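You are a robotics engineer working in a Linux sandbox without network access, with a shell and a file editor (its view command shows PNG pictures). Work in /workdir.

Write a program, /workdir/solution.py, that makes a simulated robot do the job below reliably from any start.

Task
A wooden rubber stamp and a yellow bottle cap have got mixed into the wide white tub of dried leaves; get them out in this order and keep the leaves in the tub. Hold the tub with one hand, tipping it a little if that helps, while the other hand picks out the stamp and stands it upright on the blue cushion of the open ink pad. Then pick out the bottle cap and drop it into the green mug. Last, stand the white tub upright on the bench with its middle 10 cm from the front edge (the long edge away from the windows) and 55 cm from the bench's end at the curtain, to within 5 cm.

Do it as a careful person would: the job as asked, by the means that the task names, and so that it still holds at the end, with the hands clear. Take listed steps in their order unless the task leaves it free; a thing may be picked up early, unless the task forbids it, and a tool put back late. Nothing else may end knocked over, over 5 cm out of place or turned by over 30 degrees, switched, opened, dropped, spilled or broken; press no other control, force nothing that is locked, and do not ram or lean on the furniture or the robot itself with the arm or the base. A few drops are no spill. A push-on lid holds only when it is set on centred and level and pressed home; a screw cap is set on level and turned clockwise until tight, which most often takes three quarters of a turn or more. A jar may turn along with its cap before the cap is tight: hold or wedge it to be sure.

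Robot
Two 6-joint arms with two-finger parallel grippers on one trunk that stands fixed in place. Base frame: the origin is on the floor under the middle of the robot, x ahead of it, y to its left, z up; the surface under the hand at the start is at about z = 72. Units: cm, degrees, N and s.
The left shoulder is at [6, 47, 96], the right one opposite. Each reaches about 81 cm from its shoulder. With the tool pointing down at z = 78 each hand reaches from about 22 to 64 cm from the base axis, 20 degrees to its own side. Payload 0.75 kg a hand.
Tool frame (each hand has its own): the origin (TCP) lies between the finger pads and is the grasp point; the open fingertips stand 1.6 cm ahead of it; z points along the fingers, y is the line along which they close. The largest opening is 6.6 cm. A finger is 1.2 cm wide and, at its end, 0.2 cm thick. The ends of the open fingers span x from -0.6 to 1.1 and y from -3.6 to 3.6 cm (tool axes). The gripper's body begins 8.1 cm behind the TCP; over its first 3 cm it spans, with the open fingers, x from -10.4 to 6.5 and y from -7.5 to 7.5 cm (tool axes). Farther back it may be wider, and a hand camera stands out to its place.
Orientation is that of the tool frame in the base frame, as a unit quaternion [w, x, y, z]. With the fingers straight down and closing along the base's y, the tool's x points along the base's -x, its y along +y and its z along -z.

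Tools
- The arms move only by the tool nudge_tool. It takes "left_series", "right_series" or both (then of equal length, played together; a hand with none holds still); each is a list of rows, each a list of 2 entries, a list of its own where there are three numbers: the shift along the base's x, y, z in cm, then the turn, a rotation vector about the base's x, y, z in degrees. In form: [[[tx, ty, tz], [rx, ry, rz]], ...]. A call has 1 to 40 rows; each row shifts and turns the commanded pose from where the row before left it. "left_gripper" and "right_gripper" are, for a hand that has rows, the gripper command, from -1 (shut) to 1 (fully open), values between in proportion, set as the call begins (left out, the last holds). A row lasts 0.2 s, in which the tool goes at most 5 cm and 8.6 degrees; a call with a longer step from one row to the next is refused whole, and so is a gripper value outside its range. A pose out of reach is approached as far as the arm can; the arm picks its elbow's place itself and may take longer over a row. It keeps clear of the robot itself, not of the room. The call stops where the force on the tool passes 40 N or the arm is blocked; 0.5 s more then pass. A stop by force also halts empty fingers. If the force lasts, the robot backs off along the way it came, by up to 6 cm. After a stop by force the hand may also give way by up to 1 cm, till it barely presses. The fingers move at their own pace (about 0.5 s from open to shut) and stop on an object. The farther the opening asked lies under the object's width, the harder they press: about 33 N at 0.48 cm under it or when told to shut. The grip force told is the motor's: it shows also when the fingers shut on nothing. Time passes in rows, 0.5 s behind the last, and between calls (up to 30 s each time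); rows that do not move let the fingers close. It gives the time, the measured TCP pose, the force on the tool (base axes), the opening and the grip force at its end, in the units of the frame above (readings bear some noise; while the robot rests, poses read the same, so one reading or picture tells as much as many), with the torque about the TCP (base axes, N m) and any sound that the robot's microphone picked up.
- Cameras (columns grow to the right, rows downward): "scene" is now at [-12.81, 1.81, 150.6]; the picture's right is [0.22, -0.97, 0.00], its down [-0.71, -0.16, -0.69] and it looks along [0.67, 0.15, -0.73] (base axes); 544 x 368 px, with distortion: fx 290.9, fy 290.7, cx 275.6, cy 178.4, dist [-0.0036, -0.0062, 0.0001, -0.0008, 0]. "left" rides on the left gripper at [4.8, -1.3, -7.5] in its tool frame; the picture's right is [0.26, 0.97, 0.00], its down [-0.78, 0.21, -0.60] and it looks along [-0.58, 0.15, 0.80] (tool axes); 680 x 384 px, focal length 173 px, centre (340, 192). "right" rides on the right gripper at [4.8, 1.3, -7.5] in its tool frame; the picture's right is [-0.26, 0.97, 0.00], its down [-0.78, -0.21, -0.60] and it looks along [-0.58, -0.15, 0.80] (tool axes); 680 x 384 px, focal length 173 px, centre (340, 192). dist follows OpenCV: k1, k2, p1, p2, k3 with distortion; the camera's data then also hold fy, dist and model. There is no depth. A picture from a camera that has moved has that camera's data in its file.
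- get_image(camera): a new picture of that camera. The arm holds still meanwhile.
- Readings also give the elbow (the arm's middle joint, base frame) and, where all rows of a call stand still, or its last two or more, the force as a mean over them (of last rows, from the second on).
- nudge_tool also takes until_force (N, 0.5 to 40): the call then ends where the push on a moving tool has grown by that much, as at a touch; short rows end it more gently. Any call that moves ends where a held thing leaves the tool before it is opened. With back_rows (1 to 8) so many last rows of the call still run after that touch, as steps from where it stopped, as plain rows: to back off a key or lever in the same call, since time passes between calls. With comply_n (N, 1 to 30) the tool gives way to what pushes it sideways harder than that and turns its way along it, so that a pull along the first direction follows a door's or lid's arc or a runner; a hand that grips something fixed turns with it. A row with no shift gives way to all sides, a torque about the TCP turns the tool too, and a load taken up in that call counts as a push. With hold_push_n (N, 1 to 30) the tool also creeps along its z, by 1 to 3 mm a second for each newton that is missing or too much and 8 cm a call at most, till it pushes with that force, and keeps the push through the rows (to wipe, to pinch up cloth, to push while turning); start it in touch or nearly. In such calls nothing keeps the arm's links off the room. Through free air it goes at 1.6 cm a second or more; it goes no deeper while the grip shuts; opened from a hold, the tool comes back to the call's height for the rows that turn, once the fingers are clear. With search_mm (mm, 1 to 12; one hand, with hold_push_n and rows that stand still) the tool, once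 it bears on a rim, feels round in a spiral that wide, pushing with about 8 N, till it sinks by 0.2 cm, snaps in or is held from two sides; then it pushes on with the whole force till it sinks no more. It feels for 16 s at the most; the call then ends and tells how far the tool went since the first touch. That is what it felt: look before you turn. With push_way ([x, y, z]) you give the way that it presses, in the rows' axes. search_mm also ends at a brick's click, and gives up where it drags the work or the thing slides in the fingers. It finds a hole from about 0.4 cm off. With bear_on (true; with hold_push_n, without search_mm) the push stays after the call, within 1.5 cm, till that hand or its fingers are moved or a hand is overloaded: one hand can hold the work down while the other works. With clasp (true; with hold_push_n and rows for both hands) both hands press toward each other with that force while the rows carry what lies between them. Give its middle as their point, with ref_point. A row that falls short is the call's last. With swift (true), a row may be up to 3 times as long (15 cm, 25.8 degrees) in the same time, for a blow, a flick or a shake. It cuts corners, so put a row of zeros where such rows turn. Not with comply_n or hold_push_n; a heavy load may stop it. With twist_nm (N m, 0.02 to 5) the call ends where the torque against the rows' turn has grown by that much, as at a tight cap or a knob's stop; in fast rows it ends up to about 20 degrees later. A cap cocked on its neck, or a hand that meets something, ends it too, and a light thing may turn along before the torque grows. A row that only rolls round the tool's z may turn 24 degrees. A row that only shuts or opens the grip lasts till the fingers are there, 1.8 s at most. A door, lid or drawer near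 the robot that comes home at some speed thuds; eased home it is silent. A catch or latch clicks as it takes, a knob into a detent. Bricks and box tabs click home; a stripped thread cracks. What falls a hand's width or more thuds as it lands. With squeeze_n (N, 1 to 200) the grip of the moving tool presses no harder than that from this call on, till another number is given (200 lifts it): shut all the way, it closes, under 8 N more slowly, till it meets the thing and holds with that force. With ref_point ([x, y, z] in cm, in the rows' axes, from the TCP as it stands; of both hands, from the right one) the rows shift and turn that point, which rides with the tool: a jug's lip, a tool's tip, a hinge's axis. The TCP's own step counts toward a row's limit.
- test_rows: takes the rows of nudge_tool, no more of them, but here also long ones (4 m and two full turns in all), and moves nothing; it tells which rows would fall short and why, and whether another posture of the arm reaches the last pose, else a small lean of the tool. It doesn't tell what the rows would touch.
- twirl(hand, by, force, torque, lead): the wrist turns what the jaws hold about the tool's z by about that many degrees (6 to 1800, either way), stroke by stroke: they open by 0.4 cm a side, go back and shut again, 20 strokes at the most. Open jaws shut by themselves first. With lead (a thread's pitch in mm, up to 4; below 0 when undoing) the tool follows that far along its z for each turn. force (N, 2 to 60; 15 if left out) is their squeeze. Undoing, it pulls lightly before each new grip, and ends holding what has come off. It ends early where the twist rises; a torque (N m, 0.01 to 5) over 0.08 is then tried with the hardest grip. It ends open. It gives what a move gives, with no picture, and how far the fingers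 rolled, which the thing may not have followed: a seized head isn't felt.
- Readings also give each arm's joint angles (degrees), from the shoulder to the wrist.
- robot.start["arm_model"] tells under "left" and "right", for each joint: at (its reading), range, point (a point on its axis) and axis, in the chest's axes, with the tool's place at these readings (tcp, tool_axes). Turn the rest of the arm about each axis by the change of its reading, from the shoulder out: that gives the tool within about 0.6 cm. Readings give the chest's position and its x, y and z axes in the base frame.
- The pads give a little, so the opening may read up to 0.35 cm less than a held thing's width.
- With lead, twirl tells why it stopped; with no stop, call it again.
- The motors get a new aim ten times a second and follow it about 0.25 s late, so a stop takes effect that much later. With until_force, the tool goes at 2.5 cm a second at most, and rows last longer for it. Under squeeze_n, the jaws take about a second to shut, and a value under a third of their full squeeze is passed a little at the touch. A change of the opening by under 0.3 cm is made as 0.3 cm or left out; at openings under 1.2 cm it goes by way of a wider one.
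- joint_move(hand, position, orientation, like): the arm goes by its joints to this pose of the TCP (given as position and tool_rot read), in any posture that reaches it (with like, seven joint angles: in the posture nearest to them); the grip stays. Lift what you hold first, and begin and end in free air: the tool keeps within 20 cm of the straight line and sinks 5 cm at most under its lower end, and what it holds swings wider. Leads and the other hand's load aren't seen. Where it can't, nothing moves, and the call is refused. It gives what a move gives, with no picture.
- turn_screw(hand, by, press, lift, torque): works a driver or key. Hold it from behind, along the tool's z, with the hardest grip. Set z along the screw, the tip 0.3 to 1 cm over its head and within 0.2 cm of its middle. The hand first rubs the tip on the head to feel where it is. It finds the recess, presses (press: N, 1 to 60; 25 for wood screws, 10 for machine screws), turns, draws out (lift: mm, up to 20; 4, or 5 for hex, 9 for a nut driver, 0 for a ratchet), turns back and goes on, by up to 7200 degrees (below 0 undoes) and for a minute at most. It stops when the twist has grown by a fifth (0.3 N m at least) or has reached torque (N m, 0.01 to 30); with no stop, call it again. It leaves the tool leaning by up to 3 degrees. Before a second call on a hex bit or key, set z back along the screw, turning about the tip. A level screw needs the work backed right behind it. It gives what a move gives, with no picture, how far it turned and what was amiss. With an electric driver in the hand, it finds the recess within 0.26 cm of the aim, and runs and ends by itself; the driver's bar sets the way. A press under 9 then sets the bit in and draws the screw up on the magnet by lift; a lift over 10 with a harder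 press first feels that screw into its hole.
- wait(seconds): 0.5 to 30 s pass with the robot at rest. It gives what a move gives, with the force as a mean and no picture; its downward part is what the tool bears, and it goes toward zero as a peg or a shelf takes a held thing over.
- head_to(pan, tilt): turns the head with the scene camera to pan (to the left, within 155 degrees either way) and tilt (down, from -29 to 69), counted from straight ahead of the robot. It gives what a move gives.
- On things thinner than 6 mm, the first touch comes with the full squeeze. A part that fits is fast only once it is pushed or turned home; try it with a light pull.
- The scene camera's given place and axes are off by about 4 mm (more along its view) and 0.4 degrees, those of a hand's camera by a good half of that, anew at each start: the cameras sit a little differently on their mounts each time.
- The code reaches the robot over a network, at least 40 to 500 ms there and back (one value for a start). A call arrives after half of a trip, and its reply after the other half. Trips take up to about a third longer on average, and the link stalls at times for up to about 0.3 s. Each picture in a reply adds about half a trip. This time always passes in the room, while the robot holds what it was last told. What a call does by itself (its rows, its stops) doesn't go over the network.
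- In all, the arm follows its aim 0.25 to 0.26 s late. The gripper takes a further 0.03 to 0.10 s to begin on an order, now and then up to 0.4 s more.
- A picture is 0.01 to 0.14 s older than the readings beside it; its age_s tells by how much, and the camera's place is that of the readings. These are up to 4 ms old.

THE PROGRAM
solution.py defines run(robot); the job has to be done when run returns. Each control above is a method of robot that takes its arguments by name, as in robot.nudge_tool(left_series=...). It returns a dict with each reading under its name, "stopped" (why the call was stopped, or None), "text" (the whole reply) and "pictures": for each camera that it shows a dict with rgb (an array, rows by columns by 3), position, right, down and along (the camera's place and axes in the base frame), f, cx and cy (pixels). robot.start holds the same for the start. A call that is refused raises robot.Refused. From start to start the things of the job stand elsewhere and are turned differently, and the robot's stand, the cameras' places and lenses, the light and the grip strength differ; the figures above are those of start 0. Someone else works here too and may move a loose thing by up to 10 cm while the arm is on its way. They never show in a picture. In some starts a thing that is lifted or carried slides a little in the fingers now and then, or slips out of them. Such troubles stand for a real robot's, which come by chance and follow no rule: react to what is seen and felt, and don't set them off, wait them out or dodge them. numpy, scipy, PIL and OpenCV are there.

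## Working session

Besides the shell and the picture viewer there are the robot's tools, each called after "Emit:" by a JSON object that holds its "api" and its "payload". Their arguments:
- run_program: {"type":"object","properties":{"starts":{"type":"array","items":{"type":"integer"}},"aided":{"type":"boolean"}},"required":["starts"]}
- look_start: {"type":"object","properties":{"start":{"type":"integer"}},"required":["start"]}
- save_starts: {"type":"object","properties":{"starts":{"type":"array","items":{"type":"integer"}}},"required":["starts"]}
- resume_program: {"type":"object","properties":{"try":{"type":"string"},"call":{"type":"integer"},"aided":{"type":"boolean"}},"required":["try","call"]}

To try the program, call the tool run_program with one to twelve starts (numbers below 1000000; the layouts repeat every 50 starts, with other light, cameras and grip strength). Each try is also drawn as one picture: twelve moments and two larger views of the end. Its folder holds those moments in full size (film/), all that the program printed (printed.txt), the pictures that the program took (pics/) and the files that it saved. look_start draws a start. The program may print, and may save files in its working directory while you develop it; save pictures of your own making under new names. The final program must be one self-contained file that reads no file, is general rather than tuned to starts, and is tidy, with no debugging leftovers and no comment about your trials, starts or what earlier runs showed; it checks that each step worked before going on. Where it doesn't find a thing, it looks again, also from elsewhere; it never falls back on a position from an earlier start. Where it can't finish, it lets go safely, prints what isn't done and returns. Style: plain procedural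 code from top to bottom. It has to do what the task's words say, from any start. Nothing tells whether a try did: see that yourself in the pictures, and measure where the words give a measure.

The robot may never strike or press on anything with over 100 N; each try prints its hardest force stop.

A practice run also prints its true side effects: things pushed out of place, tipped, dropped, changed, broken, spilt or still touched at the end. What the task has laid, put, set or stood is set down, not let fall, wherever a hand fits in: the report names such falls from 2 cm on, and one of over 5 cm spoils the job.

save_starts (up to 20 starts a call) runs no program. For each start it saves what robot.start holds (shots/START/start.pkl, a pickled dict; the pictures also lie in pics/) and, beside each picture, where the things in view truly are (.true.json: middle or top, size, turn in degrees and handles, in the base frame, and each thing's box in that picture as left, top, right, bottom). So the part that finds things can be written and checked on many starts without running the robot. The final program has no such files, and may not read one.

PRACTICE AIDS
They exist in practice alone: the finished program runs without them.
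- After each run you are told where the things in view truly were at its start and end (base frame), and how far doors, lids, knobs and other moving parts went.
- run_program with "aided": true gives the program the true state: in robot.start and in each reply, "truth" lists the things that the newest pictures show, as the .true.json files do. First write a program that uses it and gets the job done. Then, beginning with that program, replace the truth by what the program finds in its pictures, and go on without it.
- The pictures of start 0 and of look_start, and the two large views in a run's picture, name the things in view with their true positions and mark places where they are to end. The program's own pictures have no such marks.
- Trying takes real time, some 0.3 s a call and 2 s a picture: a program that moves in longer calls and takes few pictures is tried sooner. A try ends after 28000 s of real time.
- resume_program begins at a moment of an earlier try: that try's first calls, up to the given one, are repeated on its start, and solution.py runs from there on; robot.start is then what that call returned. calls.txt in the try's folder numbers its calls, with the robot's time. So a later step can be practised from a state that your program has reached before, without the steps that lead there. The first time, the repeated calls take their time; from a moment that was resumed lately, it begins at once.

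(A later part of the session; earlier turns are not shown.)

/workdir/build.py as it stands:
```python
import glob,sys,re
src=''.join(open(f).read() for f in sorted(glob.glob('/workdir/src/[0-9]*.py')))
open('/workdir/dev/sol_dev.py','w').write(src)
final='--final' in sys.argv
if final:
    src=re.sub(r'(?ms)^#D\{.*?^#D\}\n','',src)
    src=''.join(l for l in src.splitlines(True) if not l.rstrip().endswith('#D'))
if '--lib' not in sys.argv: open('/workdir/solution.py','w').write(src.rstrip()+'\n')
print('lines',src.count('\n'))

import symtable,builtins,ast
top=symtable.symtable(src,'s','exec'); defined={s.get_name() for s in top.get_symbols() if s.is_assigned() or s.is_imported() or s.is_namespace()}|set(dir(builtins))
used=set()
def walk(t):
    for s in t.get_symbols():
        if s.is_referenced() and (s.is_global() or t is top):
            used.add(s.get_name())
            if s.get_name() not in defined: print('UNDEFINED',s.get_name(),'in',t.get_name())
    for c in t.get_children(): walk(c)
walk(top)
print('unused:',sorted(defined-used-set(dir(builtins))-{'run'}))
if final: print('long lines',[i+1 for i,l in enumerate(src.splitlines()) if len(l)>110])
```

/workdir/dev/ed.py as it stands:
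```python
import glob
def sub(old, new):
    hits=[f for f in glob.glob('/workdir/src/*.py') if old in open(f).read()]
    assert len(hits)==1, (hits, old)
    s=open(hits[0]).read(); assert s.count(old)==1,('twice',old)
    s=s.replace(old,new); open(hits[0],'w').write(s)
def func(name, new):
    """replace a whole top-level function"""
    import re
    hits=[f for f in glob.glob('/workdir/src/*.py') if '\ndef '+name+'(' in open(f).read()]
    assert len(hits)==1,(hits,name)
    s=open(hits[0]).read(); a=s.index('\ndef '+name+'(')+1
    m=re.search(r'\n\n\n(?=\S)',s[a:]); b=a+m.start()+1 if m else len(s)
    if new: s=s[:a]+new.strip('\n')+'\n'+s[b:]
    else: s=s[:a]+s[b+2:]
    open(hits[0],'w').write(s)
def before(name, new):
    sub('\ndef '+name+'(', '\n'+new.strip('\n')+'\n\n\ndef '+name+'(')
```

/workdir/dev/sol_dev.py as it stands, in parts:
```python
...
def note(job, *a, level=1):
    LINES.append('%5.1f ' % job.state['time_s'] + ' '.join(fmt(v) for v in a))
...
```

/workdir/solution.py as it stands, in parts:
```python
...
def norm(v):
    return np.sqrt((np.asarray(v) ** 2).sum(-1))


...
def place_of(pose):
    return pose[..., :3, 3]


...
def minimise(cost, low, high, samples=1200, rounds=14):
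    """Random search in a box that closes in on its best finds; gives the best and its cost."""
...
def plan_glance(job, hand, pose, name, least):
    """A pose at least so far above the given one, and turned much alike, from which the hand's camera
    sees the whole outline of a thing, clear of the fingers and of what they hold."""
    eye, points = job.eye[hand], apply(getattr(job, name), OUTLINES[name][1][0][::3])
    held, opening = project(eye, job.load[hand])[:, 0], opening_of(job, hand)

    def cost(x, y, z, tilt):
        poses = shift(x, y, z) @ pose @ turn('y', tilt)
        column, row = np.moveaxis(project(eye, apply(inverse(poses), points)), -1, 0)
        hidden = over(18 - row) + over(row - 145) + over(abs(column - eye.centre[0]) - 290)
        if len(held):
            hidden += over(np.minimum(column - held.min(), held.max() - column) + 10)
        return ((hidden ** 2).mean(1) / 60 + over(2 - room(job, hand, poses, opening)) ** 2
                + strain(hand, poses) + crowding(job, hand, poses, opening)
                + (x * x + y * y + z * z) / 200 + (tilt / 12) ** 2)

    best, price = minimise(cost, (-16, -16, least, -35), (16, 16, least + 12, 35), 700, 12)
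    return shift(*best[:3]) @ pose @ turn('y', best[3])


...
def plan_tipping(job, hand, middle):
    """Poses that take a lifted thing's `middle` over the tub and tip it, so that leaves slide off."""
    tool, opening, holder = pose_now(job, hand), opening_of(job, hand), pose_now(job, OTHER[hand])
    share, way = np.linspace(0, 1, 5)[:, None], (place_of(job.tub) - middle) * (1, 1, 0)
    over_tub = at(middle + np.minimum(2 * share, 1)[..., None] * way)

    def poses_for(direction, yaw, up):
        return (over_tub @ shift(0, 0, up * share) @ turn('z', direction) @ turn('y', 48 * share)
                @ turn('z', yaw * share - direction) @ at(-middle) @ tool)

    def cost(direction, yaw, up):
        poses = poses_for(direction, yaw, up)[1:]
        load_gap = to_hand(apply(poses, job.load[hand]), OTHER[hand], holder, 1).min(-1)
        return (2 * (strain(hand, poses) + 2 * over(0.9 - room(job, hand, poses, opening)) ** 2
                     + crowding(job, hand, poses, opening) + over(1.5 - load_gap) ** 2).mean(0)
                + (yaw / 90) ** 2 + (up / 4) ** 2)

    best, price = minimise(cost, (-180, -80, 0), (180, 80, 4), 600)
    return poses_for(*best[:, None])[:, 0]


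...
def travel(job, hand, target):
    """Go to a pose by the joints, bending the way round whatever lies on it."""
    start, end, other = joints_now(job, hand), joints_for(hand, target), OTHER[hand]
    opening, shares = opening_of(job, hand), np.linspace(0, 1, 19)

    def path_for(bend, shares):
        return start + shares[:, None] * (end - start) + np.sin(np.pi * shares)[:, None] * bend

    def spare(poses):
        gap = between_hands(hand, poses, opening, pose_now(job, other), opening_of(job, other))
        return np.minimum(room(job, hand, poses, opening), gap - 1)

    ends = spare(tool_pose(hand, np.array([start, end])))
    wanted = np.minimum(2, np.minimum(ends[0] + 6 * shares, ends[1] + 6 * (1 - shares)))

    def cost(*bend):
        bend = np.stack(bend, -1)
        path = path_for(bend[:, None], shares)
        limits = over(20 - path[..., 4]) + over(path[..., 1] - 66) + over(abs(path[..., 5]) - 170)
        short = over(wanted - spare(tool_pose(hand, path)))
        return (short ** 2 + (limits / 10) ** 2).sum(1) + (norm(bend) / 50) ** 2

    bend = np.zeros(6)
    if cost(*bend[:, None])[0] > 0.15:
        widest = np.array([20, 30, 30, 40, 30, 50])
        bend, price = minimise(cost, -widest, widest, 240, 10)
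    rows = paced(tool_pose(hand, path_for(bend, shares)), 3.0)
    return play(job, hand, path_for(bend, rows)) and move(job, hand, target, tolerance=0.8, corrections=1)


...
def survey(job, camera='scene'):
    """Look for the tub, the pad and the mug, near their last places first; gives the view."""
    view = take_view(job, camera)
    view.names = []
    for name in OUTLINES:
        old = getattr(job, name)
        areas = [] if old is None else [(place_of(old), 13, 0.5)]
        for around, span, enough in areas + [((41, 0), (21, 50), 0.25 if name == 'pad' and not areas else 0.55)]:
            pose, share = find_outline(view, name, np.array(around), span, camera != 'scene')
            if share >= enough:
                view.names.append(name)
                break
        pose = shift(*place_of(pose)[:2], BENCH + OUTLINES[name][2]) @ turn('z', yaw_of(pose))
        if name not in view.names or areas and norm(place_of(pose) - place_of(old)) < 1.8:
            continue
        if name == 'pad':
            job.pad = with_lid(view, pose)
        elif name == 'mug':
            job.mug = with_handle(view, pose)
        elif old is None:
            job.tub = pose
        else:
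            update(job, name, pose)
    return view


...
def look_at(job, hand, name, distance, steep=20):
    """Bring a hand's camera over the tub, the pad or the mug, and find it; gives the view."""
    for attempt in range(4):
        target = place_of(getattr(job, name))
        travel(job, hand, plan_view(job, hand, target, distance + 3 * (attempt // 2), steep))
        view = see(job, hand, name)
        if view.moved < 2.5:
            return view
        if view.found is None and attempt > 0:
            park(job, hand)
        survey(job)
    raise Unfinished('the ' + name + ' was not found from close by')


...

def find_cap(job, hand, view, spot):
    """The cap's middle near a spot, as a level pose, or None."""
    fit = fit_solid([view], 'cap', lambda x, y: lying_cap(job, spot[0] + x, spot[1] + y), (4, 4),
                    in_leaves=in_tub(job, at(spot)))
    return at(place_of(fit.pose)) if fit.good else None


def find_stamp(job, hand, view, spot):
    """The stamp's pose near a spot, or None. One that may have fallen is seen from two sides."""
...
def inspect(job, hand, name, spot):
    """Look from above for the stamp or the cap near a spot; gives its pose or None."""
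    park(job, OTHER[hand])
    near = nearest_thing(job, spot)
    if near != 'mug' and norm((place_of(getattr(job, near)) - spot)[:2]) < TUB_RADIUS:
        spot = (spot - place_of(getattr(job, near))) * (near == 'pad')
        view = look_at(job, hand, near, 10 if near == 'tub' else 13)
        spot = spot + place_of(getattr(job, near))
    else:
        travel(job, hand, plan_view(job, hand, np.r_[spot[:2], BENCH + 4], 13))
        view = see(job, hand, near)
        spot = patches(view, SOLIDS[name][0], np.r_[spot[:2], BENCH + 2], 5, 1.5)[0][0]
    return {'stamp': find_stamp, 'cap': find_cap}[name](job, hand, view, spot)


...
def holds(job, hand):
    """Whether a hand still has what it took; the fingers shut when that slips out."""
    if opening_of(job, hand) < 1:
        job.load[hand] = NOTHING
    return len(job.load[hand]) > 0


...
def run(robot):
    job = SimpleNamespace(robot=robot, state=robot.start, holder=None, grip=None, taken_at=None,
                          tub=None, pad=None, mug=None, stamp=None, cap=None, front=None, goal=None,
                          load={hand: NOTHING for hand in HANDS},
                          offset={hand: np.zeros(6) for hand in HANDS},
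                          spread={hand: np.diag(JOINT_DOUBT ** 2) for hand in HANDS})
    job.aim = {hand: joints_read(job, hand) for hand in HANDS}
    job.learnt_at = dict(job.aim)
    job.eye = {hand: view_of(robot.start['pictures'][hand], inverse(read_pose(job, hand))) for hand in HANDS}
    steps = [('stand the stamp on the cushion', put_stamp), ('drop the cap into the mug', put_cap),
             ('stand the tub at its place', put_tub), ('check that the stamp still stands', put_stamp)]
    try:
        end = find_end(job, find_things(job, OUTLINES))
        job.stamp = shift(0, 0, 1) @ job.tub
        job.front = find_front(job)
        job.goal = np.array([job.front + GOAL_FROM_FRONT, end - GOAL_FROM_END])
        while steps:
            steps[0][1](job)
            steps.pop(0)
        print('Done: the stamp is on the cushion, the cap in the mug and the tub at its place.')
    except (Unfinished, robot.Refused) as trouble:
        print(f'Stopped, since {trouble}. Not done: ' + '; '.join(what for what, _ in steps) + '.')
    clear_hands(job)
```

```bash
cd /workdir; python - <<'E'
import sys; sys.path.insert(0,'/workdir/dev')
from ed import *
sub('''    best, price = minimise(cost, (-16, -16, least, -35), (16, 16, least + 12, 35), 700, 12)
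    note(job, '   glance', name, best, price)  #D''','''    best = minimise(cost, (-16, -16, least, -35), (16, 16, least + 12, 35), 700, 12)[0]
    note(job, '   glance', name, best)  #D''')
sub('''    best, price = minimise(cost, (-180, -80, 0), (180, 80, 4), 600)
    note(job, '   tipping', best, price)  #D''','''    best = minimise(cost, (-180, -80, 0), (180, 80, 4), 600)[0]
    note(job, '   tipping', best)  #D''')
sub('''        bend, price = minimise(cost, -widest, widest, 240, 10)
        note(job, '   bend', hand, bend, price)  #D''','''        bend = minimise(cost, -widest, widest, 240, 10)[0]
        note(job, '   bend', hand, bend)  #D''')
sub('def find_cap(job, hand, view, spot):','def find_cap(job, view, spot):')
sub('''    return {'stamp': find_stamp, 'cap': find_cap}[name](job, hand, view, spot)''','''    return find_stamp(job, hand, view, spot) if name == 'stamp' else find_cap(job, view, spot)''')
sub('''    for attempt in range(4):
        if not holds(job, hand):
            return False''','''    for _ in range(4):
        if not holds(job, hand):
            return False''')
sub('''        areas = [] if old is None else [(place_of(old), 13, 0.5)]
        for around, span, enough in areas + [((41, 0), (21, 50), 0.25 if name == 'pad' and not areas else 0.55)]:''','''        nearby = [] if old is None else [(place_of(old), 13, 0.5)]
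        anywhere = [((41, 0), (21, 50), 0.25 if name == 'pad' and not nearby else 0.55)]
        for around, span, enough in nearby + anywhere:''')
sub('''or areas and norm(place_of(pose)''','''or nearby and norm(place_of(pose)''')
sub('''    steps = [('stand the stamp on the cushion', put_stamp), ('drop the cap into the mug', put_cap),
             ('stand the tub at its place', put_tub), ('check that the stamp still stands', put_stamp)]
''','''    to_do = ['stand the stamp on the cushion', 'drop the cap into the mug', 'stand the tub at its place',
             'check that the stamp still stands']
''')
sub('''        while steps:
            steps[0][1](job)
            steps.pop(0)
''','''        for step in (put_stamp, put_cap, put_tub, put_stamp):
            step(job)
            to_do.pop(0)
''')
sub("""'; '.join(what for what, _ in steps)""","""'; '.join(to_do)""")
E
python build.py --final; grep -n "areas" solution.py; sed -n 1030,1062p solution.py; sed -n '1236,$p' solution.py; python -c "
import sys; sys.path.insert(0,'/workdir'); import solution"
```

```text
lines 1538
unused: []
long lines []
    return view


def survey(job, camera='scene'):
    """Look for the tub, the pad and the mug, near their last places first; gives the view."""
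    view = take_view(job, camera)
    view.names = []
    for name in OUTLINES:
        old = getattr(job, name)
        nearby = [] if old is None else [(place_of(old), 13, 0.5)]
        anywhere = [((41, 0), (21, 50), 0.25 if name == 'pad' and not nearby else 0.55)]
        for around, span, enough in nearby + anywhere:
            pose, share = find_outline(view, name, np.array(around), span, camera != 'scene')
            if share >= enough:
                view.names.append(name)
                break
        pose = shift(*place_of(pose)[:2], BENCH + OUTLINES[name][2]) @ turn('z', yaw_of(pose))
        if name not in view.names or nearby and norm(place_of(pose) - place_of(old)) < 1.8:
            continue
        if name == 'pad':
            job.pad = with_lid(view, pose)
        elif name == 'mug':
            job.mug = with_handle(view, pose)
        elif old is None:
            job.tub = pose
        else:
            update(job, name, pose)
    return view


def find_things(job, wanted):
    """With both hands out of the way, look until the wanted things have been seen.

    setattr(job, name, at(place_of(fit.pose) - place_of(old)) @ old)
    return norm(place_of(fit.pose) - planned)


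# ----------------------------------------------------------------------------------- the tub

def take_hold(job, hand, grip):
    """Pinch the tub's wall; False if the tub is elsewhere than planned for, or was missed."""
    planned = place_of(job.tub)
    park(job, OTHER[hand])
    set_fingers(job, hand, RIM_OPENING)
    survey(job)
    if norm(place_of(job.tub) - planned) > 2.5:
        return False
    travel(job, hand, plan_glance(job, hand, job.tub @ rim_grip(*grip), 'tub', 5))
    if see(job, hand, 'tub').found is None or norm(place_of(job.tub) - planned) > 2.5:
        return False
    if not travel(job, hand, job.tub @ rim_grip(*grip, 3.5)):
        return False
    see(job, hand, 'tub')
    if norm(place_of(job.tub) - planned) > 2.5:
        return False
    job.holder, job.grip = hand, grip
    target = job.tub @ rim_grip(*grip)
    move(job, hand, job.tub @ rim_grip(*grip, 3.3), pace=1.2, tolerance=0.3, corrections=1)
    if move(job, hand, target, pace=1.2) and is_at(job, hand, target, 1.2):
        rest(job, hand)
        for opening in (2.5, 1.85, 1.25):   # step by step, so that the light tub is not slapped
            set_fingers(job, hand, opening)
        set_fingers(job, hand, 0, squeeze=2)
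        if 0.12 < set_fingers(job, hand, 0) < 1.5:
            return True
    let_go_of_tub(job)
    return False


def let_go_of_tub(job):
    hand, job.holder = job.holder, None
    if hand is not None:
        set_fingers(job, hand, RIM_OPENING)
        raised = pose_now(job, hand) @ inverse(rim_grip(*job.grip)) @ rim_grip(*job.grip, 6)
        move(job, hand, raised, corrections=0)
        park(job, hand)


def carry_tub(job, end, yaw=None):
    """Carry the tub just above the bench to a spot and set it down there."""
    plan = min((plan_carry(job, hand, end, yaw) for hand in HANDS), key=lambda plan: plan.price)
    hand = plan.hand
    if not take_hold(job, hand, plan.grip):
        return
    start, held, lift = job.tub, rim_grip(*plan.grip), shift(0, 0, 0.9)
    tubs = tub_path(start, plan.end, plan.yaw, plan.bow, np.linspace(0, 1, 13))
    if move(job, hand, lift @ start @ held, pace=0.6, corrections=1) and sweep(job, hand, lift @ tubs @ held):
        move(job, hand, tubs[-1] @ held, pace=0.5, corrections=1)
    now = pose_now(job, hand) @ inverse(held)
    moved = shift(*place_of(now)[:2], place_of(start)[2]) @ turn('z', yaw_of(now)) @ inverse(start)
    for name in [name for name in SOLIDS if in_tub(job, getattr(job, name))] + ['tub']:
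        setattr(job, name, moved @ getattr(job, name))
    let_go_of_tub(job)
    survey(job)


# ------------------------------------------------------------------- taking the stamp or the cap

def prepare(job, hand, name, planner, with_hold, attempt):
    """Plan to take a thing and have the other hand hold the tub, if that is asked for.

    Gives the plan, or None if the tub was first moved to a handier place or nothing could be done.
    """
    plan = planner(job, hand, with_hold, False)
    if in_tub(job, getattr(job, name)) and plan.price > min(1.7 + attempt, PRICE_LIMIT - 1):
        better = planner(job, hand, with_hold, True)
        if better.price < min(plan.price - 0.8, PRICE_LIMIT):
            carry_tub(job, place_of(better.tub)[:2], better.yaw)
            return None
    if plan.price > PRICE_LIMIT or with_hold and not take_hold(job, OTHER[hand], plan.grip):
        return None
    return plan


def back_off(job, hand, name):
    """Draw the fingers back along themselves until they are clear of the stamp or the cap."""
    near = norm(place_of(pose_now(job, hand)) - place_of(getattr(job, name)))
    move(job, hand, pose_now(job, hand) @ shift(0, 0, -over(8 - near)), tolerance=1, corrections=0)


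def pick(job, hand, name, planner, plan, squeeze):
    """Go to the stamp or the cap along the fingers, correcting by sight, and grip it.

    The grasp is planned anew until a look confirms it. Gives that plan, or None if nothing was gripped.
    """
    set_fingers(job, hand, plan.opening)
    for distance in (8, 4.5, 4.5, 4.5):
        arrived = travel(job, hand, getattr(job, name) @ plan.grasp @ shift(0, 0, -distance))
        change = refit(job, hand, name) if arrived else None
        if change is None:
            break
        if distance < 5 and change < 0.45:
            target = getattr(job, name) @ plan.grasp
            arrived = move(job, hand, target, pace=1.0) and is_at(job, hand, target, 1.2)
            if arrived and set_fingers(job, hand, 0, squeeze) > 1:
                job.taken_at = pose_now(job, hand)
                return plan
            set_fingers(job, hand, plan.opening)
            break
        plan = planner(job, hand, False, False)
        if plan.price > PRICE_LIMIT:
            break
    back_off(job, hand, name)
    return None


def holds(job, hand):
    """Whether a hand still has what it took; the fingers shut when that slips out."""
    if opening_of(job, hand) < 1:
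        job.load[hand] = NOTHING
    return len(job.load[hand]) > 0


def tip_off_leaves(job, hand, middle):
    poses = plan_tipping(job, hand, middle)
    if sweep(job, hand, poses):
        job.state = job.robot.wait(seconds=0.7)
        sweep(job, hand, poses[::-1])


def release(job, hand, opening):
    set_fingers(job, hand, opening)
    job.load[hand] = NOTHING
    move(job, hand, pose_now(job, hand) @ shift(0, 0, -7), corrections=0)


# --------------------------------------------------------------------------------- the stamp

def grasp_in_hand(job, hand, grasp, spun=20):
    """Measure how the stamp hangs in the hand; gives the tool's pose in the stamp's frame.

    `spun` tells how far the stamp may have turned about its own axis.
    """
    tool, view = pose_now(job, hand), take_view(job, hand)

    def pose_for(x, y, z, swing, spin):
        return tool @ shift(x, y, z) @ turn('y', swing) @ inverse(grasp) @ turn('z', spin)

    rough = fit_solid([view], 'stamp', pose_for, (1.2, 0.3, 1.2, 40, spun), 2500, prior=25).pose
    fit = fit_solid([view], 'stamp', lambda x, y, z, *angles: rough @ shift(x, y, z) @ twist(*angles),
                    (0.5, 0.5, 0.5, 12, 12, 12), prior=25)
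    if fit.share > 0.55:
        grasp = inverse(fit.pose) @ tool
        job.load[hand] = apply(inverse(grasp), STAMP_POINTS)
    return grasp


def stand_stamp(job, hand, grasp):
    """Lift the stamp, tip the leaves off it, take it to the cushion, set it down and let go."""
    among_leaves = in_tub(job, job.stamp)
    job.stamp, job.load[hand] = None, apply(inverse(grasp), STAMP_POINTS)
    move(job, hand, shift(0, 0, STAMP_LIFT + 0.5) @ pose_now(job, hand), pace=1.2, tolerance=0.7)
    if among_leaves and holds(job, hand):
        tip_off_leaves(job, hand, place_of(pose_now(job, hand) @ inverse(grasp) @ shift(0, 0, -4.8)))
    for attempt in range(5):
        if not holds(job, hand):
            return
        grasp = grasp_in_hand(job, hand, grasp, 20 if attempt else 90)
        place = plan_placing(job, hand, grasp)
        travel(job, hand, plan_glance(job, hand, job.pad @ place @ grasp, 'pad', 4 + attempt))
        if see(job, hand, 'pad', 0.6 - 0.06 * attempt).moved > 3:
            survey(job)
            continue
        travel(job, hand, shift(0, 0, 3) @ job.pad @ place @ grasp)
        for height in (1.2, -0.4):
            if not holds(job, hand):
                return
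            grasp = grasp_in_hand(job, hand, grasp)
            move(job, hand, shift(0, 0, height) @ job.pad @ place @ grasp, pace=1.0, corrections=1)
        if is_at(job, hand, job.pad @ place @ grasp, 1.5):
            job.stamp = pose_now(job, hand) @ inverse(grasp)
            release(job, hand, FULL_OPENING)
            return
        move(job, hand, shift(0, 0, 4) @ pose_now(job, hand), corrections=0)
    raise Unfinished('the cushion could not be reached with the stamp')


def stands_on_cushion(job):
    corners = apply(inverse(job.pad) @ job.stamp, STAMP_PARTS[0])
    return tilt_of(job.stamp) < 1 and (abs(corners[:, :2]) < np.array(CUSHION_SIZE) / 2 + 0.2).all()


def put_stamp(job):
    hand = 'left' if place_of(job.pad)[1] > place_of(job.mug)[1] else 'right'
    for attempt in range(12):
        if not locate(job, hand, 'stamp'):
            raise Unfinished('the stamp was not found')
        if stands_on_cushion(job):
            return
        plan = prepare(job, hand, 'stamp', plan_stamp, in_tub(job, job.stamp), attempt)
        plan = plan and pick(job, hand, 'stamp', plan_stamp, plan, squeeze=200)
        if plan:
            stand_stamp(job, hand, plan.grasp)
        let_go_of_tub(job)
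    raise Unfinished('the stamp could not be stood on the cushion')


# ----------------------------------------------------------------------------------- the cap

def drop_cap(job, hand):
    """Lift the cap and let it go just inside the mug, whose wall keeps it from springing off sideways.

    False if it slipped out before.
    """
    among_leaves = in_tub(job, job.cap)
    job.cap, job.load[hand] = None, np.vstack([circle(CAP_RADIUS + 0.3, z, 8) for z in (0.8, 2)])
    move(job, hand, plan_lift(job, hand), pace=1.0, corrections=0)
    if among_leaves and holds(job, hand):
        tip_off_leaves(job, hand, apply(pose_now(job, hand), job.load[hand]).mean(0))
    for _ in range(4):
        if not holds(job, hand):
            return False
        look_at(job, hand, 'mug', 9)
        inside = plan_drop(job, hand)
        travel(job, hand, at(place_of(job.mug) + (0, 0, 3.5)) @ inside)
        if see(job, hand, 'mug').moved > 1.2:
            continue
        move(job, hand, at(place_of(job.mug)) @ inside, pace=1.0, corrections=1)
        if see(job, hand, 'mug').moved < 1.5 and is_at(job, hand, at(place_of(job.mug)) @ inside, 1.2):
            held = holds(job, hand)
            release(job, hand, opening_of(job, hand) + 0.6)
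            return held
        move(job, hand, shift(0, 0, 5) @ pose_now(job, hand), corrections=0)
    raise Unfinished('the mug could not be reached with the cap')


def cap_in_mug(job, hand):
    view = look_at(job, hand, 'mug', 7, steep=4)
    amount = patches(view, 'shaded yellow', np.r_[place_of(job.mug)[:2], BENCH + 1.8], 3, 0.8)[0][1]
    return amount > 0.1


def put_cap(job):
    hand = 'left' if place_of(job.mug)[1] > place_of(job.pad)[1] else 'right'
    job.cap = job.tub
    for attempt in range(12):
        if not locate(job, hand, 'cap'):
            if cap_in_mug(job, hand):
                return
            raise Unfinished('the cap was not found')
        with_hold = in_tub(job, job.cap) and attempt < 6
        plan = prepare(job, hand, 'cap', plan_cap, with_hold, attempt)
        plan = plan and pick(job, hand, 'cap', plan_cap, plan, squeeze=15)
        dropped = plan and drop_cap(job, hand)
        let_go_of_tub(job)
        if dropped and cap_in_mug(job, hand):
            return
    raise Unfinished('the cap could not be taken')


# ----------------------------------------------------------------------------------- the job

def put_tub(job):
    for attempt in range(6):
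        find_things(job, ['tub'])
        if attempt > 0 and norm(place_of(job.tub)[:2] - job.goal) < min(1.5 + attempt, 3.5):
            return
        carry_tub(job, job.goal)
    raise Unfinished('the tub does not stand at its place')


def clear_hands(job):
    """Put back what a hand still holds, let go of the tub and take both hands away."""
    for hand in HANDS:
        if len(job.load[hand]) and holds(job, hand):
            travel(job, hand, shift(0, 0, STAMP_LIFT) @ job.taken_at)
            move(job, hand, job.taken_at, pace=1.0)
            release(job, hand, CAP_OPENING)
    let_go_of_tub(job)
    for hand in HANDS:
        park(job, hand)


def run(robot):
    job = SimpleNamespace(robot=robot, state=robot.start, holder=None, grip=None, taken_at=None,
                          tub=None, pad=None, mug=None, stamp=None, cap=None, front=None, goal=None,
                          load={hand: NOTHING for hand in HANDS},
                          offset={hand: np.zeros(6) for hand in HANDS},
                          spread={hand: np.diag(JOINT_DOUBT ** 2) for hand in HANDS})
    job.aim = {hand: joints_read(job, hand) for hand in HANDS}
    job.learnt_at = dict(job.aim)
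    job.eye = {hand: view_of(robot.start['pictures'][hand], inverse(read_pose(job, hand))) for hand in HANDS}
    to_do = ['stand the stamp on the cushion', 'drop the cap into the mug', 'stand the tub at its place',
             'check that the stamp still stands']
    try:
        end = find_end(job, find_things(job, OUTLINES))
        job.stamp = shift(0, 0, 1) @ job.tub
        job.front = find_front(job)
        job.goal = np.array([job.front + GOAL_FROM_FRONT, end - GOAL_FROM_END])
        for step in (put_stamp, put_cap, put_tub, put_stamp):
            step(job)
            to_do.pop(0)
        print('Done: the stamp is on the cushion, the cap in the mug and the tub at its place.')
    except (Unfinished, robot.Refused) as trouble:
        print(f'Stopped, since {trouble}. Not done: ' + '; '.join(to_do) + '.')
    clear_hands(job)
```

```bash
cd /workdir; for r in 033 037 045 046; do for d in runs/${r}_start*; do echo -n "$d: "; grep -E "   cap |refit cap" $d/log.txt | sed -E 's/.*share ([0-9.]+).*/\1/' | tr '\n' ' '; echo; done; done
```

```text
runs/033_start26: 0.98 0.96 0.97 
runs/033_start27: 0.87 0.89 0.89 0.85 0.84 
runs/033_start28: 0.76 0.79 0.76 0.73 0.71 
runs/033_start29: 0.74 0.78 0.74 0.74 
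runs/033_start30: 0.83 0.83 0.81 0.72 
runs/033_start31: 0.74 0.74 0.72 0.72 
runs/037_start32: 0.87 0.92 0.87 0.86 
runs/037_start33: 0.68 0.67 0.65 0.83 0.83 0.87 0.84 0.85 0.69 0.93 0.94 0.94 0.00 
runs/037_start34: 0.68 0.70 0.67 0.65 
runs/037_start35: 0.67 0.69 0.64 0.62 
runs/037_start36: 0.67 0.67 0.71 0.65 0.62 
runs/037_start37: 0.97 0.99 0.98 0.97 
runs/037_start38: 0.97 0.97 0.95 0.96 
runs/037_start39: 0.51 0.56 0.47 0.46 
runs/045_start21: 0.77 0.78 0.67 0.72 
runs/045_start23: 0.82 0.91 0.87 0.85 
runs/045_start33: 0.66 0.67 0.65 0.66 0.66 0.68 0.65 0.70 0.69 0.67 
runs/045_start34: 0.97 0.96 0.85 0.90 
runs/045_start36: 0.74 0.78 0.74 0.72 
runs/045_start83: 0.83 0.85 0.86 0.83 0.83 0.76 0.77 
runs/046_start12: 0.69 0.70 0.65 0.65 
runs/046_start28: 0.83 0.84 0.80 0.78 
runs/046_start31: 0.69 0.71 0.64 0.62 
runs/046_start33: 0.81 0.83 0.82 0.66 0.69 
runs/046_start39: 0.69 0.77 0.70 0.67 
runs/046_start83: 0.79 0.77 0.70 0.66 
```

```bash
cd /workdir; cp -r src dev/src_v9; cp solution.py dev/solution_final_v9.py; md5sum solution.py
```

```text
15164415191d8530621dd254d2645b5c  solution.py
```

Emit:
{"api": "run_program", "payload": {"starts": [40,41,42,43,44,45,46,47,48,49]}}

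```text
start 40: the program ran to its end; ended at 461 s after 209 calls; force stops 0; side effects: none; picture: runs/047_start40/film.png
truly, at the start (base frame, cm): leaf tub middle [49.6, 1.1, 74.8], turned -90.0 degrees; rubber stamp middle [50.6, 1.3, 76.3], turned -89.0 degrees; pad top [45.1, 18.9, 73.4], turned -108.0 degrees; lid middle [47.3, 1.0, 73.0], turned -90.0 degrees; mug middle [39.4, -25.3, 76.7], turned -120.0 degrees; packing bench top [63.5, -11.0, 72.0], turned -90.0 degrees; ink pad middle [48.5, 17.8, 72.8], turned -108.0 degrees; crimping iron jaw middle [65.1, 5.7, 73.5], turned to 16.0 degrees (shut 16.0, open 0.0)
truly, at the end (base frame, cm): leaf tub middle [39.9, 0.1, 74.8], turned 176.0 degrees; rubber stamp middle [45.1, 18.5, 77.3], turned -106.0 degrees; pad top [45.1, 18.9, 73.4], turned -108.0 degrees; mug middle [39.4, -25.3, 76.7], turned -120.0 degrees; packing bench top [63.5, -11.0, 72.0], turned -90.0 degrees; ink pad middle [48.5, 17.8, 72.8], turned -108.0 degrees
truly, parts that move: crimping iron jaw turns from 16 (shut) to 0 (open) degrees: 16 at the start, 16 to 16 on the way, 16 at the end; scale lid turns from 0 (shut) to 180 (open) degrees: 180 at the start, 180 to 180 on the way, 180 at the end; scale power key slides from 0 (shut) to 2 (open) mm: -0 at the start, -0 to -0 on the way, -0 at the end; scale tare key slides from 0 (shut) to 2 (open) mm: -0 at the start, -0 to -0 on the way, -0 at the end; crimping iron switch slides from 0 (shut) to 7 (open) mm: 7 at the start, 7 to 7 on the way, 7 at the end
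Done: the stamp is on the cushion, the cap in the mug and the tub at its place.

start 41: the program ran to its end; ended at 345 s after 173 calls; force stops 0; side effects: none; picture: runs/047_start41/film.png
truly, at the start (base frame, cm): leaf tub middle [39.6, -3.9, 74.8], turned -90.0 degrees; rubber stamp middle [40.6, -3.7, 76.3], turned -89.0 degrees; pad top [31.9, 16.3, 73.4], turned -122.0 degrees; lid middle [37.3, -4.0, 73.0], turned -90.0 degrees; mug middle [24.5, -27.3, 76.7], turned 121.0 degrees; packing bench top [53.5, -16.0, 72.0], turned -90.0 degrees; ink pad middle [35.0, 14.4, 72.8], turned -122.0 degrees; crimping iron jaw middle [55.1, 0.7, 73.5], turned to 16.0 degrees (shut 16.0, open 0.0); leaf sack middle [67.7, -30.7, 90.8], turned -90.0 degrees; unsealed tea bag middle [54.9, 16.3, 72.5], its own corners [[57.1, 20.3, 72.6], [51.7, 19.6, 72.6], [52.7, 12.7, 72.5], [58.1, 13.4, 72.5]], 100% lying open; mini crimping iron middle [58.2, -1.2, 73.5], turned 93.0 degrees; pocket scale middle [66.4, -1.7, 73.2], turned -96.0 degrees; crimping iron cord middle [60.3, -44.0, 72.9]; scale lid middle [65.8, -7.7, 73.9], turned to 180.0 degrees (shut 0.0, open 180.0)
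truly, at the end (base frame, cm): leaf tub middle [27.8, -5.4, 74.8], turned -25.0 degrees; rubber stamp middle [31.6, 15.5, 77.3], turned -122.0 degrees; pad top [31.9, 16.3, 73.4], turned -122.0 degrees; lid middle [25.0, -29.8, 73.3], turned -129.0 degrees; mug middle [24.5, -27.3, 76.7], turned 121.0 degrees; packing bench top [53.5, -16.0, 72.0], turned -90.0 degrees; ink pad middle [35.0, 14.4, 72.8], turned -122.0 degrees; crimping iron cord middle [60.3, -44.0, 72.9]; dried leaf middle [59.5, 39.8, 72.4], turned 15.0 degrees; leaf sack middle [67.7, -30.7, 90.8], turned -90.0 degrees; unsealed tea bag middle [54.9, 16.3, 72.5], its own corners [[57.1, 20.3, 72.6], [51.7, 19.6, 72.6], [52.7, 12.7, 72.5], [58.1, 13.4, 72.5]], 100% lying open; dried leaf middle [65.1, 47.8, 72.4], turned -55.0 degrees; dried leaf middle [67.1, 40.5, 72.4], turned -28.0 degrees
truly, parts that move: crimping iron jaw turns from 16 (shut) to 0 (open) degrees: 16 at the start, 16 to 16 on the way, 16 at the end; scale lid turns from 0 (shut) to 180 (open) degrees: 180 at the start, 180 to 180 on the way, 180 at the end; scale power key slides from 0 (shut) to 2 (open) mm: -0 at the start, -0 to -0 on the way, -0 at the end; scale tare key slides from 0 (shut) to 2 (open) mm: -0 at the start, -0 to -0 on the way, -0 at the end; crimping iron switch slides from 0 (shut) to 7 (open) mm: 7 at the start, 7 to 7 on the way, 7 at the end
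Done: the stamp is on the cushion, the cap in the mug and the tub at its place.

start 42: the program ran to its end; ended at 397 s after 207 calls; force stops 0; side effects: none; picture: runs/047_start42/film.png
truly, at the start (base frame, cm): leaf tub middle [49.6, 1.1, 74.8], turned -90.0 degrees; rubber stamp middle [50.6, 1.3, 76.3], turned -89.0 degrees; pad top [44.4, 20.2, 73.4], turned -18.0 degrees; lid middle [47.3, 1.0, 73.0], turned -90.0 degrees; mug middle [49.6, -25.6, 76.7], turned -30.0 degrees; packing bench top [63.5, -11.0, 72.0], turned -90.0 degrees; ink pad middle [45.5, 23.7, 72.8], turned -18.0 degrees
truly, at the end (base frame, cm): leaf tub middle [39.4, -0.4, 74.8], turned 167.0 degrees; rubber stamp middle [45.4, 20.5, 77.3], turned -7.0 degrees; pad top [44.4, 20.2, 73.4], turned -18.0 degrees; mug middle [49.6, -25.6, 76.7], turned -30.0 degrees; packing bench top [63.5, -11.0, 72.0], turned -90.0 degrees; ink pad middle [45.5, 23.7, 72.8], turned -18.0 degrees
truly, parts that move: crimping iron jaw turns from 16 (shut) to 0 (open) degrees: 16 at the start, 16 to 16 on the way, 16 at the end; scale lid turns from 0 (shut) to 180 (open) degrees: 180 at the start, 180 to 180 on the way, 180 at the end; scale power key slides from 0 (shut) to 2 (open) mm: -0 at the start, -0 to -0 on the way, -0 at the end; scale tare key slides from 0 (shut) to 2 (open) mm: -0 at the start, -0 to -0 on the way, -0 at the end; crimping iron switch slides from 0 (shut) to 7 (open) mm: 7 at the start, 7 to 7 on the way, 7 at the end
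Done: the stamp is on the cushion, the cap in the mug and the tub at its place.

start 43: the program ran to its end; ended at 587 s after 234 calls; force stops 0; side effects: none; picture: runs/047_start43/film.png
truly, at the start (base frame, cm): leaf tub middle [49.6, -3.9, 74.8], turned -90.0 degrees; rubber stamp middle [50.7, -3.7, 76.3], turned -89.0 degrees; pad top [54.3, 24.1, 73.4], turned -10.0 degrees; lid middle [47.3, -4.0, 73.0], turned -90.0 degrees; mug middle [55.7, -27.1, 76.8], turned -178.0 degrees; packing bench top [63.5, -16.0, 72.0], turned -90.0 degrees; ink pad middle [55.0, 27.6, 72.8], turned -10.0 degrees; unsealed tea bag middle [64.9, 16.3, 72.5], its own corners [[67.1, 20.3, 72.6], [61.7, 19.6, 72.6], [62.7, 12.6, 72.5], [68.1, 13.4, 72.5]], 100% lying open; crimping iron jaw middle [65.1, 0.7, 73.5], turned to 16.0 degrees (shut 16.0, open 0.0)
truly, at the end (base frame, cm): leaf tub middle [38.6, 6.0, 74.8], turned -81.0 degrees; rubber stamp middle [51.2, 23.8, 77.3], turned -13.0 degrees; pad top [53.6, 23.9, 73.4], turned -11.0 degrees; lid middle [36.4, 5.6, 73.1], turned -81.0 degrees; mug middle [55.7, -27.1, 76.8], turned -178.0 degrees; packing bench top [63.5, -16.0, 72.0], turned -90.0 degrees; ink pad middle [54.3, 27.5, 72.8], turned -11.0 degrees
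truly, parts that move: crimping iron jaw turns from 16 (shut) to 0 (open) degrees: 16 at the start, 16 to 16 on the way, 16 at the end; scale lid turns from 0 (shut) to 180 (open) degrees: 180 at the start, 180 to 180 on the way, 180 at the end; scale power key slides from 0 (shut) to 2 (open) mm: -0 at the start, -0 to -0 on the way, -0 at the end; scale tare key slides from 0 (shut) to 2 (open) mm: -0 at the start, -0 to -0 on the way, -0 at the end; crimping iron switch slides from 0 (shut) to 7 (open) mm: 7 at the start, 7 to 7 on the way, 7 at the end
Stopped, since the stamp could not be stood on the cushion. Not done: stand the stamp on the cushion; drop the cap into the mug; stand the tub at its place; check that the stamp still stands.

start 44: the program ran to its end; ended at 301 s after 170 calls; force stops 0; side effects: none; picture: runs/047_start44/film.png
truly, at the start (base frame, cm): leaf tub middle [44.6, 1.1, 74.8], turned -90.0 degrees; rubber stamp middle [45.6, 1.3, 76.3], turned -89.0 degrees; pad top [45.1, 21.2, 73.4], turned 106.0 degrees; lid middle [42.3, 1.0, 73.0], turned -90.0 degrees; mug middle [49.9, -25.1, 76.7], turned -38.0 degrees; packing bench top [58.5, -11.0, 72.0], turned -90.0 degrees; ink pad middle [41.6, 20.2, 72.8], turned 106.0 degrees; crimping iron jaw middle [60.1, 5.7, 73.5], turned to 16.0 degrees (shut 16.0, open 0.0); unsealed tea bag middle [59.9, 21.3, 72.5], its own corners [[62.1, 25.3, 72.6], [56.7, 24.6, 72.6], [57.7, 17.6, 72.5], [63.1, 18.4, 72.5]], 100% lying open; mini crimping iron middle [63.2, 3.8, 73.5], turned 93.0 degrees
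truly, at the end (base frame, cm): leaf tub middle [32.6, -0.2, 74.8], turned -160.0 degrees; rubber stamp middle [45.2, 21.4, 77.3], turned -78.0 degrees; pad top [45.1, 21.2, 73.4], turned 106.0 degrees; mug middle [49.9, -25.1, 76.7], turned -38.0 degrees; packing bench top [58.5, -11.0, 72.0], turned -90.0 degrees; ink pad middle [41.6, 20.2, 72.8], turned 106.0 degrees; dried leaf middle [64.5, 44.8, 72.4], turned 15.0 degrees; unsealed tea bag middle [59.9, 21.3, 72.5], its own corners [[62.1, 25.3, 72.6], [56.7, 24.6, 72.6], [57.7, 17.6, 72.5], [63.1, 18.4, 72.5]], 100% lying open; crimping iron cord middle [65.2, -39.0, 72.9]; leaf sack middle [72.7, -25.7, 90.8], turned -90.0 degrees
truly, parts that move: crimping iron jaw turns from 16 (shut) to 0 (open) degrees: 16 at the start, 16 to 16 on the way, 16 at the end; scale lid turns from 0 (shut) to 180 (open) degrees: 180 at the start, 180 to 180 on the way, 180 at the end; scale power key slides from 0 (shut) to 2 (open) mm: -0 at the start, -0 to -0 on the way, -0 at the end; scale tare key slides from 0 (shut) to 2 (open) mm: -0 at the start, -0 to -0 on the way, -0 at the end; crimping iron switch slides from 0 (shut) to 7 (open) mm: 7 at the start, 7 to 7 on the way, 7 at the end
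Done: the stamp is on the cushion, the cap in the mug and the tub at its place.

start 45: the program ran to its end; ended at 742 s after 335 calls; force stops 0; side effects: none; picture: runs/047_start45/film.png
truly, at the start (base frame, cm): leaf tub middle [44.6, 1.1, 74.8], turned -90.0 degrees; rubber stamp middle [45.6, 1.3, 76.3], turned -89.0 degrees; pad top [48.4, 23.1, 73.4], turned 49.0 degrees; lid middle [42.3, 1.0, 73.0], turned -90.0 degrees; mug middle [33.0, -14.0, 76.7], turned -36.0 degrees; packing bench top [58.5, -11.0, 72.0], turned -90.0 degrees; ink pad middle [45.7, 25.5, 72.8], turned 49.0 degrees; unsealed tea bag middle [59.9, 21.3, 72.5], its own corners [[62.1, 25.3, 72.6], [56.7, 24.6, 72.6], [57.7, 17.6, 72.5], [63.1, 18.4, 72.5]], 100% lying open; crimping iron jaw middle [60.1, 5.7, 73.5], turned to 16.0 degrees (shut 16.0, open 0.0); mini crimping iron middle [63.2, 3.8, 73.5], turned 93.0 degrees
truly, at the end (base frame, cm): leaf tub middle [33.1, -0.9, 74.8], turned -177.0 degrees; rubber stamp middle [45.9, 23.2, 77.3], turned -131.0 degrees; pad top [48.4, 23.1, 73.4], turned 49.0 degrees; mug middle [33.0, -14.0, 76.7], turned -36.0 degrees; packing bench top [58.5, -11.0, 72.0], turned -90.0 degrees; ink pad middle [45.7, 25.5, 72.8], turned 49.0 degrees; crimping iron cord middle [65.2, -39.0, 72.9]; unsealed tea bag middle [59.9, 21.3, 72.5], its own corners [[62.1, 25.3, 72.6], [56.7, 24.6, 72.6], [57.7, 17.6, 72.5], [63.1, 18.4, 72.5]], 100% lying open; leaf sack middle [72.7, -25.7, 90.8], turned -90.0 degrees
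truly, parts that move: crimping iron jaw turns from 16 (shut) to 0 (open) degrees: 16 at the start, 16 to 16 on the way, 16 at the end; scale lid turns from 0 (shut) to 180 (open) degrees: 180 at the start, 180 to 180 on the way, 180 at the end; scale power key slides from 0 (shut) to 2 (open) mm: -0 at the start, -0 to -0 on the way, -0 at the end; scale tare key slides from 0 (shut) to 2 (open) mm: -0 at the start, -0 to -0 on the way, -0 at the end; crimping iron switch slides from 0 (shut) to 7 (open) mm: 7 at the start, 7 to 7 on the way, 7 at the end
Stopped, since the stamp could not be stood on the cushion. Not done: check that the stamp still stands.

start 46: the program ran to its end; ended at 602 s after 239 calls; force stops 1, the hardest at 40 N; side effects: none; picture: runs/047_start46/film.png
truly, at the start (base frame, cm): leaf tub middle [44.6, 1.1, 74.8], turned -90.0 degrees; rubber stamp middle [45.6, 1.3, 76.3], turned -89.0 degrees; pad top [48.2, 28.1, 73.4], turned 152.0 degrees; lid middle [42.3, 1.0, 73.0], turned -90.0 degrees; mug middle [38.8, -15.6, 76.7], turned 130.0 degrees; packing bench top [58.5, -11.0, 72.0], turned -90.0 degrees; ink pad middle [46.5, 24.9, 72.8], turned 152.0 degrees; unsealed tea bag middle [59.9, 21.3, 72.5], its own corners [[62.1, 25.3, 72.6], [56.7, 24.6, 72.6], [57.7, 17.7, 72.5], [63.1, 18.4, 72.5]], 100% lying open; crimping iron jaw middle [60.1, 5.7, 73.5], turned to 16.0 degrees (shut 16.0, open 0.0); mini crimping iron middle [63.2, 3.8, 73.5], turned 93.0 degrees
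truly, at the end (base frame, cm): leaf tub middle [31.8, 8.0, 74.8], turned -96.0 degrees; rubber stamp middle [52.2, 27.8, 77.3], turned -27.0 degrees; pad top [49.9, 28.5, 73.4], turned 153.0 degrees; lid middle [33.2, 8.8, 73.2], turned -56.0 degrees; mug middle [38.8, -15.6, 76.7], turned 130.0 degrees; packing bench top [58.5, -11.0, 72.0], turned -90.0 degrees; ink pad middle [48.3, 25.3, 72.8], turned 153.0 degrees; crimping iron cord middle [65.3, -39.0, 72.9]; unsealed tea bag middle [59.9, 21.3, 72.5], its own corners [[62.1, 25.3, 72.6], [56.7, 24.6, 72.6], [57.7, 17.7, 72.5], [63.1, 18.4, 72.5]], 100% lying open; leaf sack middle [72.7, -25.7, 90.8], turned -90.0 degrees
truly, parts that move: crimping iron jaw turns from 16 (shut) to 0 (open) degrees: 16 at the start, 16 to 16 on the way, 16 at the end; scale lid turns from 0 (shut) to 180 (open) degrees: 180 at the start, 180 to 180 on the way, 180 at the end; scale power key slides from 0 (shut) to 2 (open) mm: -0 at the start, -0 to -0 on the way, -0 at the end; scale tare key slides from 0 (shut) to 2 (open) mm: -0 at the start, -0 to -0 on the way, -0 at the end; crimping iron switch slides from 0 (shut) to 7 (open) mm: 7 at the start, 7 to 7 on the way, 7 at the end
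Stopped, since the stamp could not be stood on the cushion. Not done: stand the stamp on the cushion; drop the cap into the mug; stand the tub at its place; check that the stamp still stands.

start 47: the program ran to its end; ended at 332 s after 177 calls; force stops 0; side effects: none; picture: runs/047_start47/film.png
truly, at the start (base frame, cm): leaf tub middle [44.6, 6.1, 74.8], turned -90.0 degrees; rubber stamp middle [45.6, 6.3, 76.3], turned -89.0 degrees; pad top [36.0, 25.8, 73.4], turned -119.0 degrees; lid middle [42.3, 6.0, 73.0], turned -90.0 degrees; mug middle [48.4, -14.1, 76.7], turned -179.0 degrees; packing bench top [58.5, -6.0, 72.0], turned -90.0 degrees; ink pad middle [39.2, 24.1, 72.8], turned -119.0 degrees; crimping iron jaw middle [60.1, 10.7, 73.5], turned to 16.0 degrees (shut 16.0, open 0.0); leaf sack middle [72.7, -20.7, 90.8], turned -90.0 degrees; mini crimping iron middle [63.2, 8.8, 73.5], turned 93.0 degrees; unsealed tea bag middle [59.9, 26.3, 72.5], its own corners [[62.1, 30.3, 72.6], [56.7, 29.6, 72.6], [57.7, 22.7, 72.5], [63.1, 23.4, 72.5]], 100% lying open
truly, at the end (base frame, cm): leaf tub middle [33.4, 5.4, 74.8], turned -144.0 degrees; rubber stamp middle [35.9, 25.5, 77.3], turned -115.0 degrees; pad top [36.0, 25.8, 73.4], turned -119.0 degrees; mug middle [48.4, -14.1, 76.7], turned -179.0 degrees; packing bench top [58.5, -6.0, 72.0], turned -90.0 degrees; ink pad middle [39.2, 24.1, 72.8], turned -119.0 degrees; unsealed tea bag middle [59.9, 26.3, 72.5], its own corners [[62.1, 30.3, 72.6], [56.7, 29.6, 72.6], [57.7, 22.7, 72.5], [63.1, 23.4, 72.5]], 100% lying open; crimping iron cord middle [65.3, -34.0, 72.9]
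truly, parts that move: crimping iron jaw turns from 16 (shut) to 0 (open) degrees: 16 at the start, 16 to 16 on the way, 16 at the end; scale lid turns from 0 (shut) to 180 (open) degrees: 180 at the start, 180 to 180 on the way, 180 at the end; scale power key slides from 0 (shut) to 2 (open) mm: -0 at the start, -0 to -0 on the way, -0 at the end; scale tare key slides from 0 (shut) to 2 (open) mm: -0 at the start, -0 to -0 on the way, -0 at the end; crimping iron switch slides from 0 (shut) to 7 (open) mm: 7 at the start, 7 to 7 on the way, 7 at the end
Done: the stamp is on the cushion, the cap in the mug and the tub at its place.

start 48: the program ran to its end; ended at 407 s after 225 calls; force stops 0; side effects: none; picture: runs/047_start48/film.png
truly, at the start (base frame, cm): leaf tub middle [39.6, -3.9, 74.8], turned -90.0 degrees; rubber stamp middle [40.6, -3.7, 76.3], turned -89.0 degrees; pad top [42.0, 23.8, 73.4], turned 41.0 degrees; lid middle [37.3, -4.0, 73.0], turned -90.0 degrees; mug middle [34.8, -27.3, 76.7], turned -51.0 degrees; packing bench top [53.5, -16.0, 72.0], turned -90.0 degrees; leaf sack middle [67.7, -30.7, 90.8], turned -90.0 degrees; ink pad middle [39.6, 26.5, 72.8], turned 41.0 degrees; crimping iron jaw middle [55.1, 0.7, 73.5], turned to 16.0 degrees (shut 16.0, open 0.0); unsealed tea bag middle [54.9, 16.3, 72.5], its own corners [[57.1, 20.3, 72.6], [51.7, 19.6, 72.6], [52.7, 12.7, 72.5], [58.1, 13.4, 72.5]], 100% lying open; mini crimping iron middle [58.2, -1.2, 73.5], turned 93.0 degrees; crimping iron cord middle [60.3, -44.0, 72.9]; scale lid middle [65.8, -7.7, 73.9], turned to 180.0 degrees (shut 0.0, open 180.0); pocket scale middle [66.4, -1.7, 73.2], turned -96.0 degrees
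truly, at the end (base frame, cm): leaf tub middle [27.3, -5.0, 74.8], turned -149.0 degrees; rubber stamp middle [42.0, 23.5, 77.3], turned -137.0 degrees; pad top [42.0, 23.7, 73.4], turned 41.0 degrees; lid middle [33.0, -25.8, 74.3], turned -76.0 degrees; mug middle [34.8, -27.3, 76.7], turned -51.0 degrees; packing bench top [53.5, -16.0, 72.0], turned -90.0 degrees; ink pad middle [39.6, 26.5, 72.8], turned 41.0 degrees; leaf sack middle [67.7, -30.7, 90.8], turned -90.0 degrees; crimping iron cord middle [60.3, -44.0, 72.9]; unsealed tea bag middle [54.9, 16.3, 72.5], its own corners [[57.1, 20.3, 72.6], [51.7, 19.6, 72.6], [52.7, 12.7, 72.5], [58.1, 13.4, 72.5]], 100% lying open; dried leaf middle [67.1, 40.5, 72.4], turned -28.0 degrees
truly, parts that move: crimping iron jaw turns from 16 (shut) to 0 (open) degrees: 16 at the start, 16 to 16 on the way, 16 at the end; scale lid turns from 0 (shut) to 180 (open) degrees: 180 at the start, 180 to 180 on the way, 180 at the end; scale power key slides from 0 (shut) to 2 (open) mm: -0 at the start, -0 to -0 on the way, -0 at the end; scale tare key slides from 0 (shut) to 2 (open) mm: -0 at the start, -0 to -0 on the way, -0 at the end; crimping iron switch slides from 0 (shut) to 7 (open) mm: 7 at the start, 7 to 7 on the way, 7 at the end
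Done: the stamp is on the cushion, the cap in the mug and the tub at its place.

start 49: the program ran to its end; ended at 365 s after 196 calls; force stops 0; side effects: none; picture: runs/047_start49/film.png
truly, at the start (base frame, cm): leaf tub middle [39.6, 1.1, 74.8], turned -90.0 degrees; rubber stamp middle [40.6, 1.3, 76.3], turned -89.0 degrees; pad top [25.4, 17.5, 73.4], turned -51.0 degrees; lid middle [37.3, 1.0, 73.0], turned -90.0 degrees; mug middle [44.6, -30.4, 76.7], turned -129.0 degrees; packing bench top [53.5, -11.0, 72.0], turned -90.0 degrees; ink pad middle [28.2, 19.8, 72.8], turned -51.0 degrees; leaf sack middle [67.7, -25.7, 90.8], turned -90.0 degrees; crimping iron jaw middle [55.1, 5.7, 73.5], turned to 16.0 degrees (shut 16.0, open 0.0); mini crimping iron middle [58.2, 3.8, 73.5], turned 93.0 degrees
truly, at the end (base frame, cm): leaf tub middle [27.5, -0.6, 74.8], turned -158.0 degrees; rubber stamp middle [24.9, 17.2, 77.3], turned -53.0 degrees; pad top [25.4, 17.5, 73.4], turned -51.0 degrees; mug middle [44.6, -30.4, 76.7], turned -129.0 degrees; packing bench top [53.5, -11.0, 72.0], turned -90.0 degrees; ink pad middle [28.2, 19.8, 72.8], turned -51.0 degrees; dried leaf middle [59.5, 44.8, 72.4], turned 15.0 degrees; crimping iron cord middle [60.3, -39.0, 72.9]; unsealed tea bag middle [54.9, 21.3, 72.5], its own corners [[57.1, 25.3, 72.6], [51.7, 24.6, 72.6], [52.7, 17.7, 72.5], [58.1, 18.4, 72.5]], 100% lying open; leaf sack middle [67.7, -25.7, 90.8], turned -90.0 degrees; dried leaf middle [67.1, 45.5, 72.4], turned -29.0 degrees
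truly, parts that move: crimping iron jaw turns from 16 (shut) to 0 (open) degrees: 16 at the start, 16 to 16 on the way, 16 at the end; scale lid turns from 0 (shut) to 180 (open) degrees: 180 at the start, 180 to 180 on the way, 180 at the end; scale power key slides from 0 (shut) to 2 (open) mm: -0 at the start, -0 to -0 on the way, -0 at the end; scale tare key slides from 0 (shut) to 2 (open) mm: -0 at the start, -0 to -0 on the way, -0 at the end; crimping iron switch slides from 0 (shut) to 7 (open) mm: 7 at the start, 7 to 7 on the way, 7 at the end
Done: the stamp is on the cushion, the cap in the mug and the tub at its place.
```

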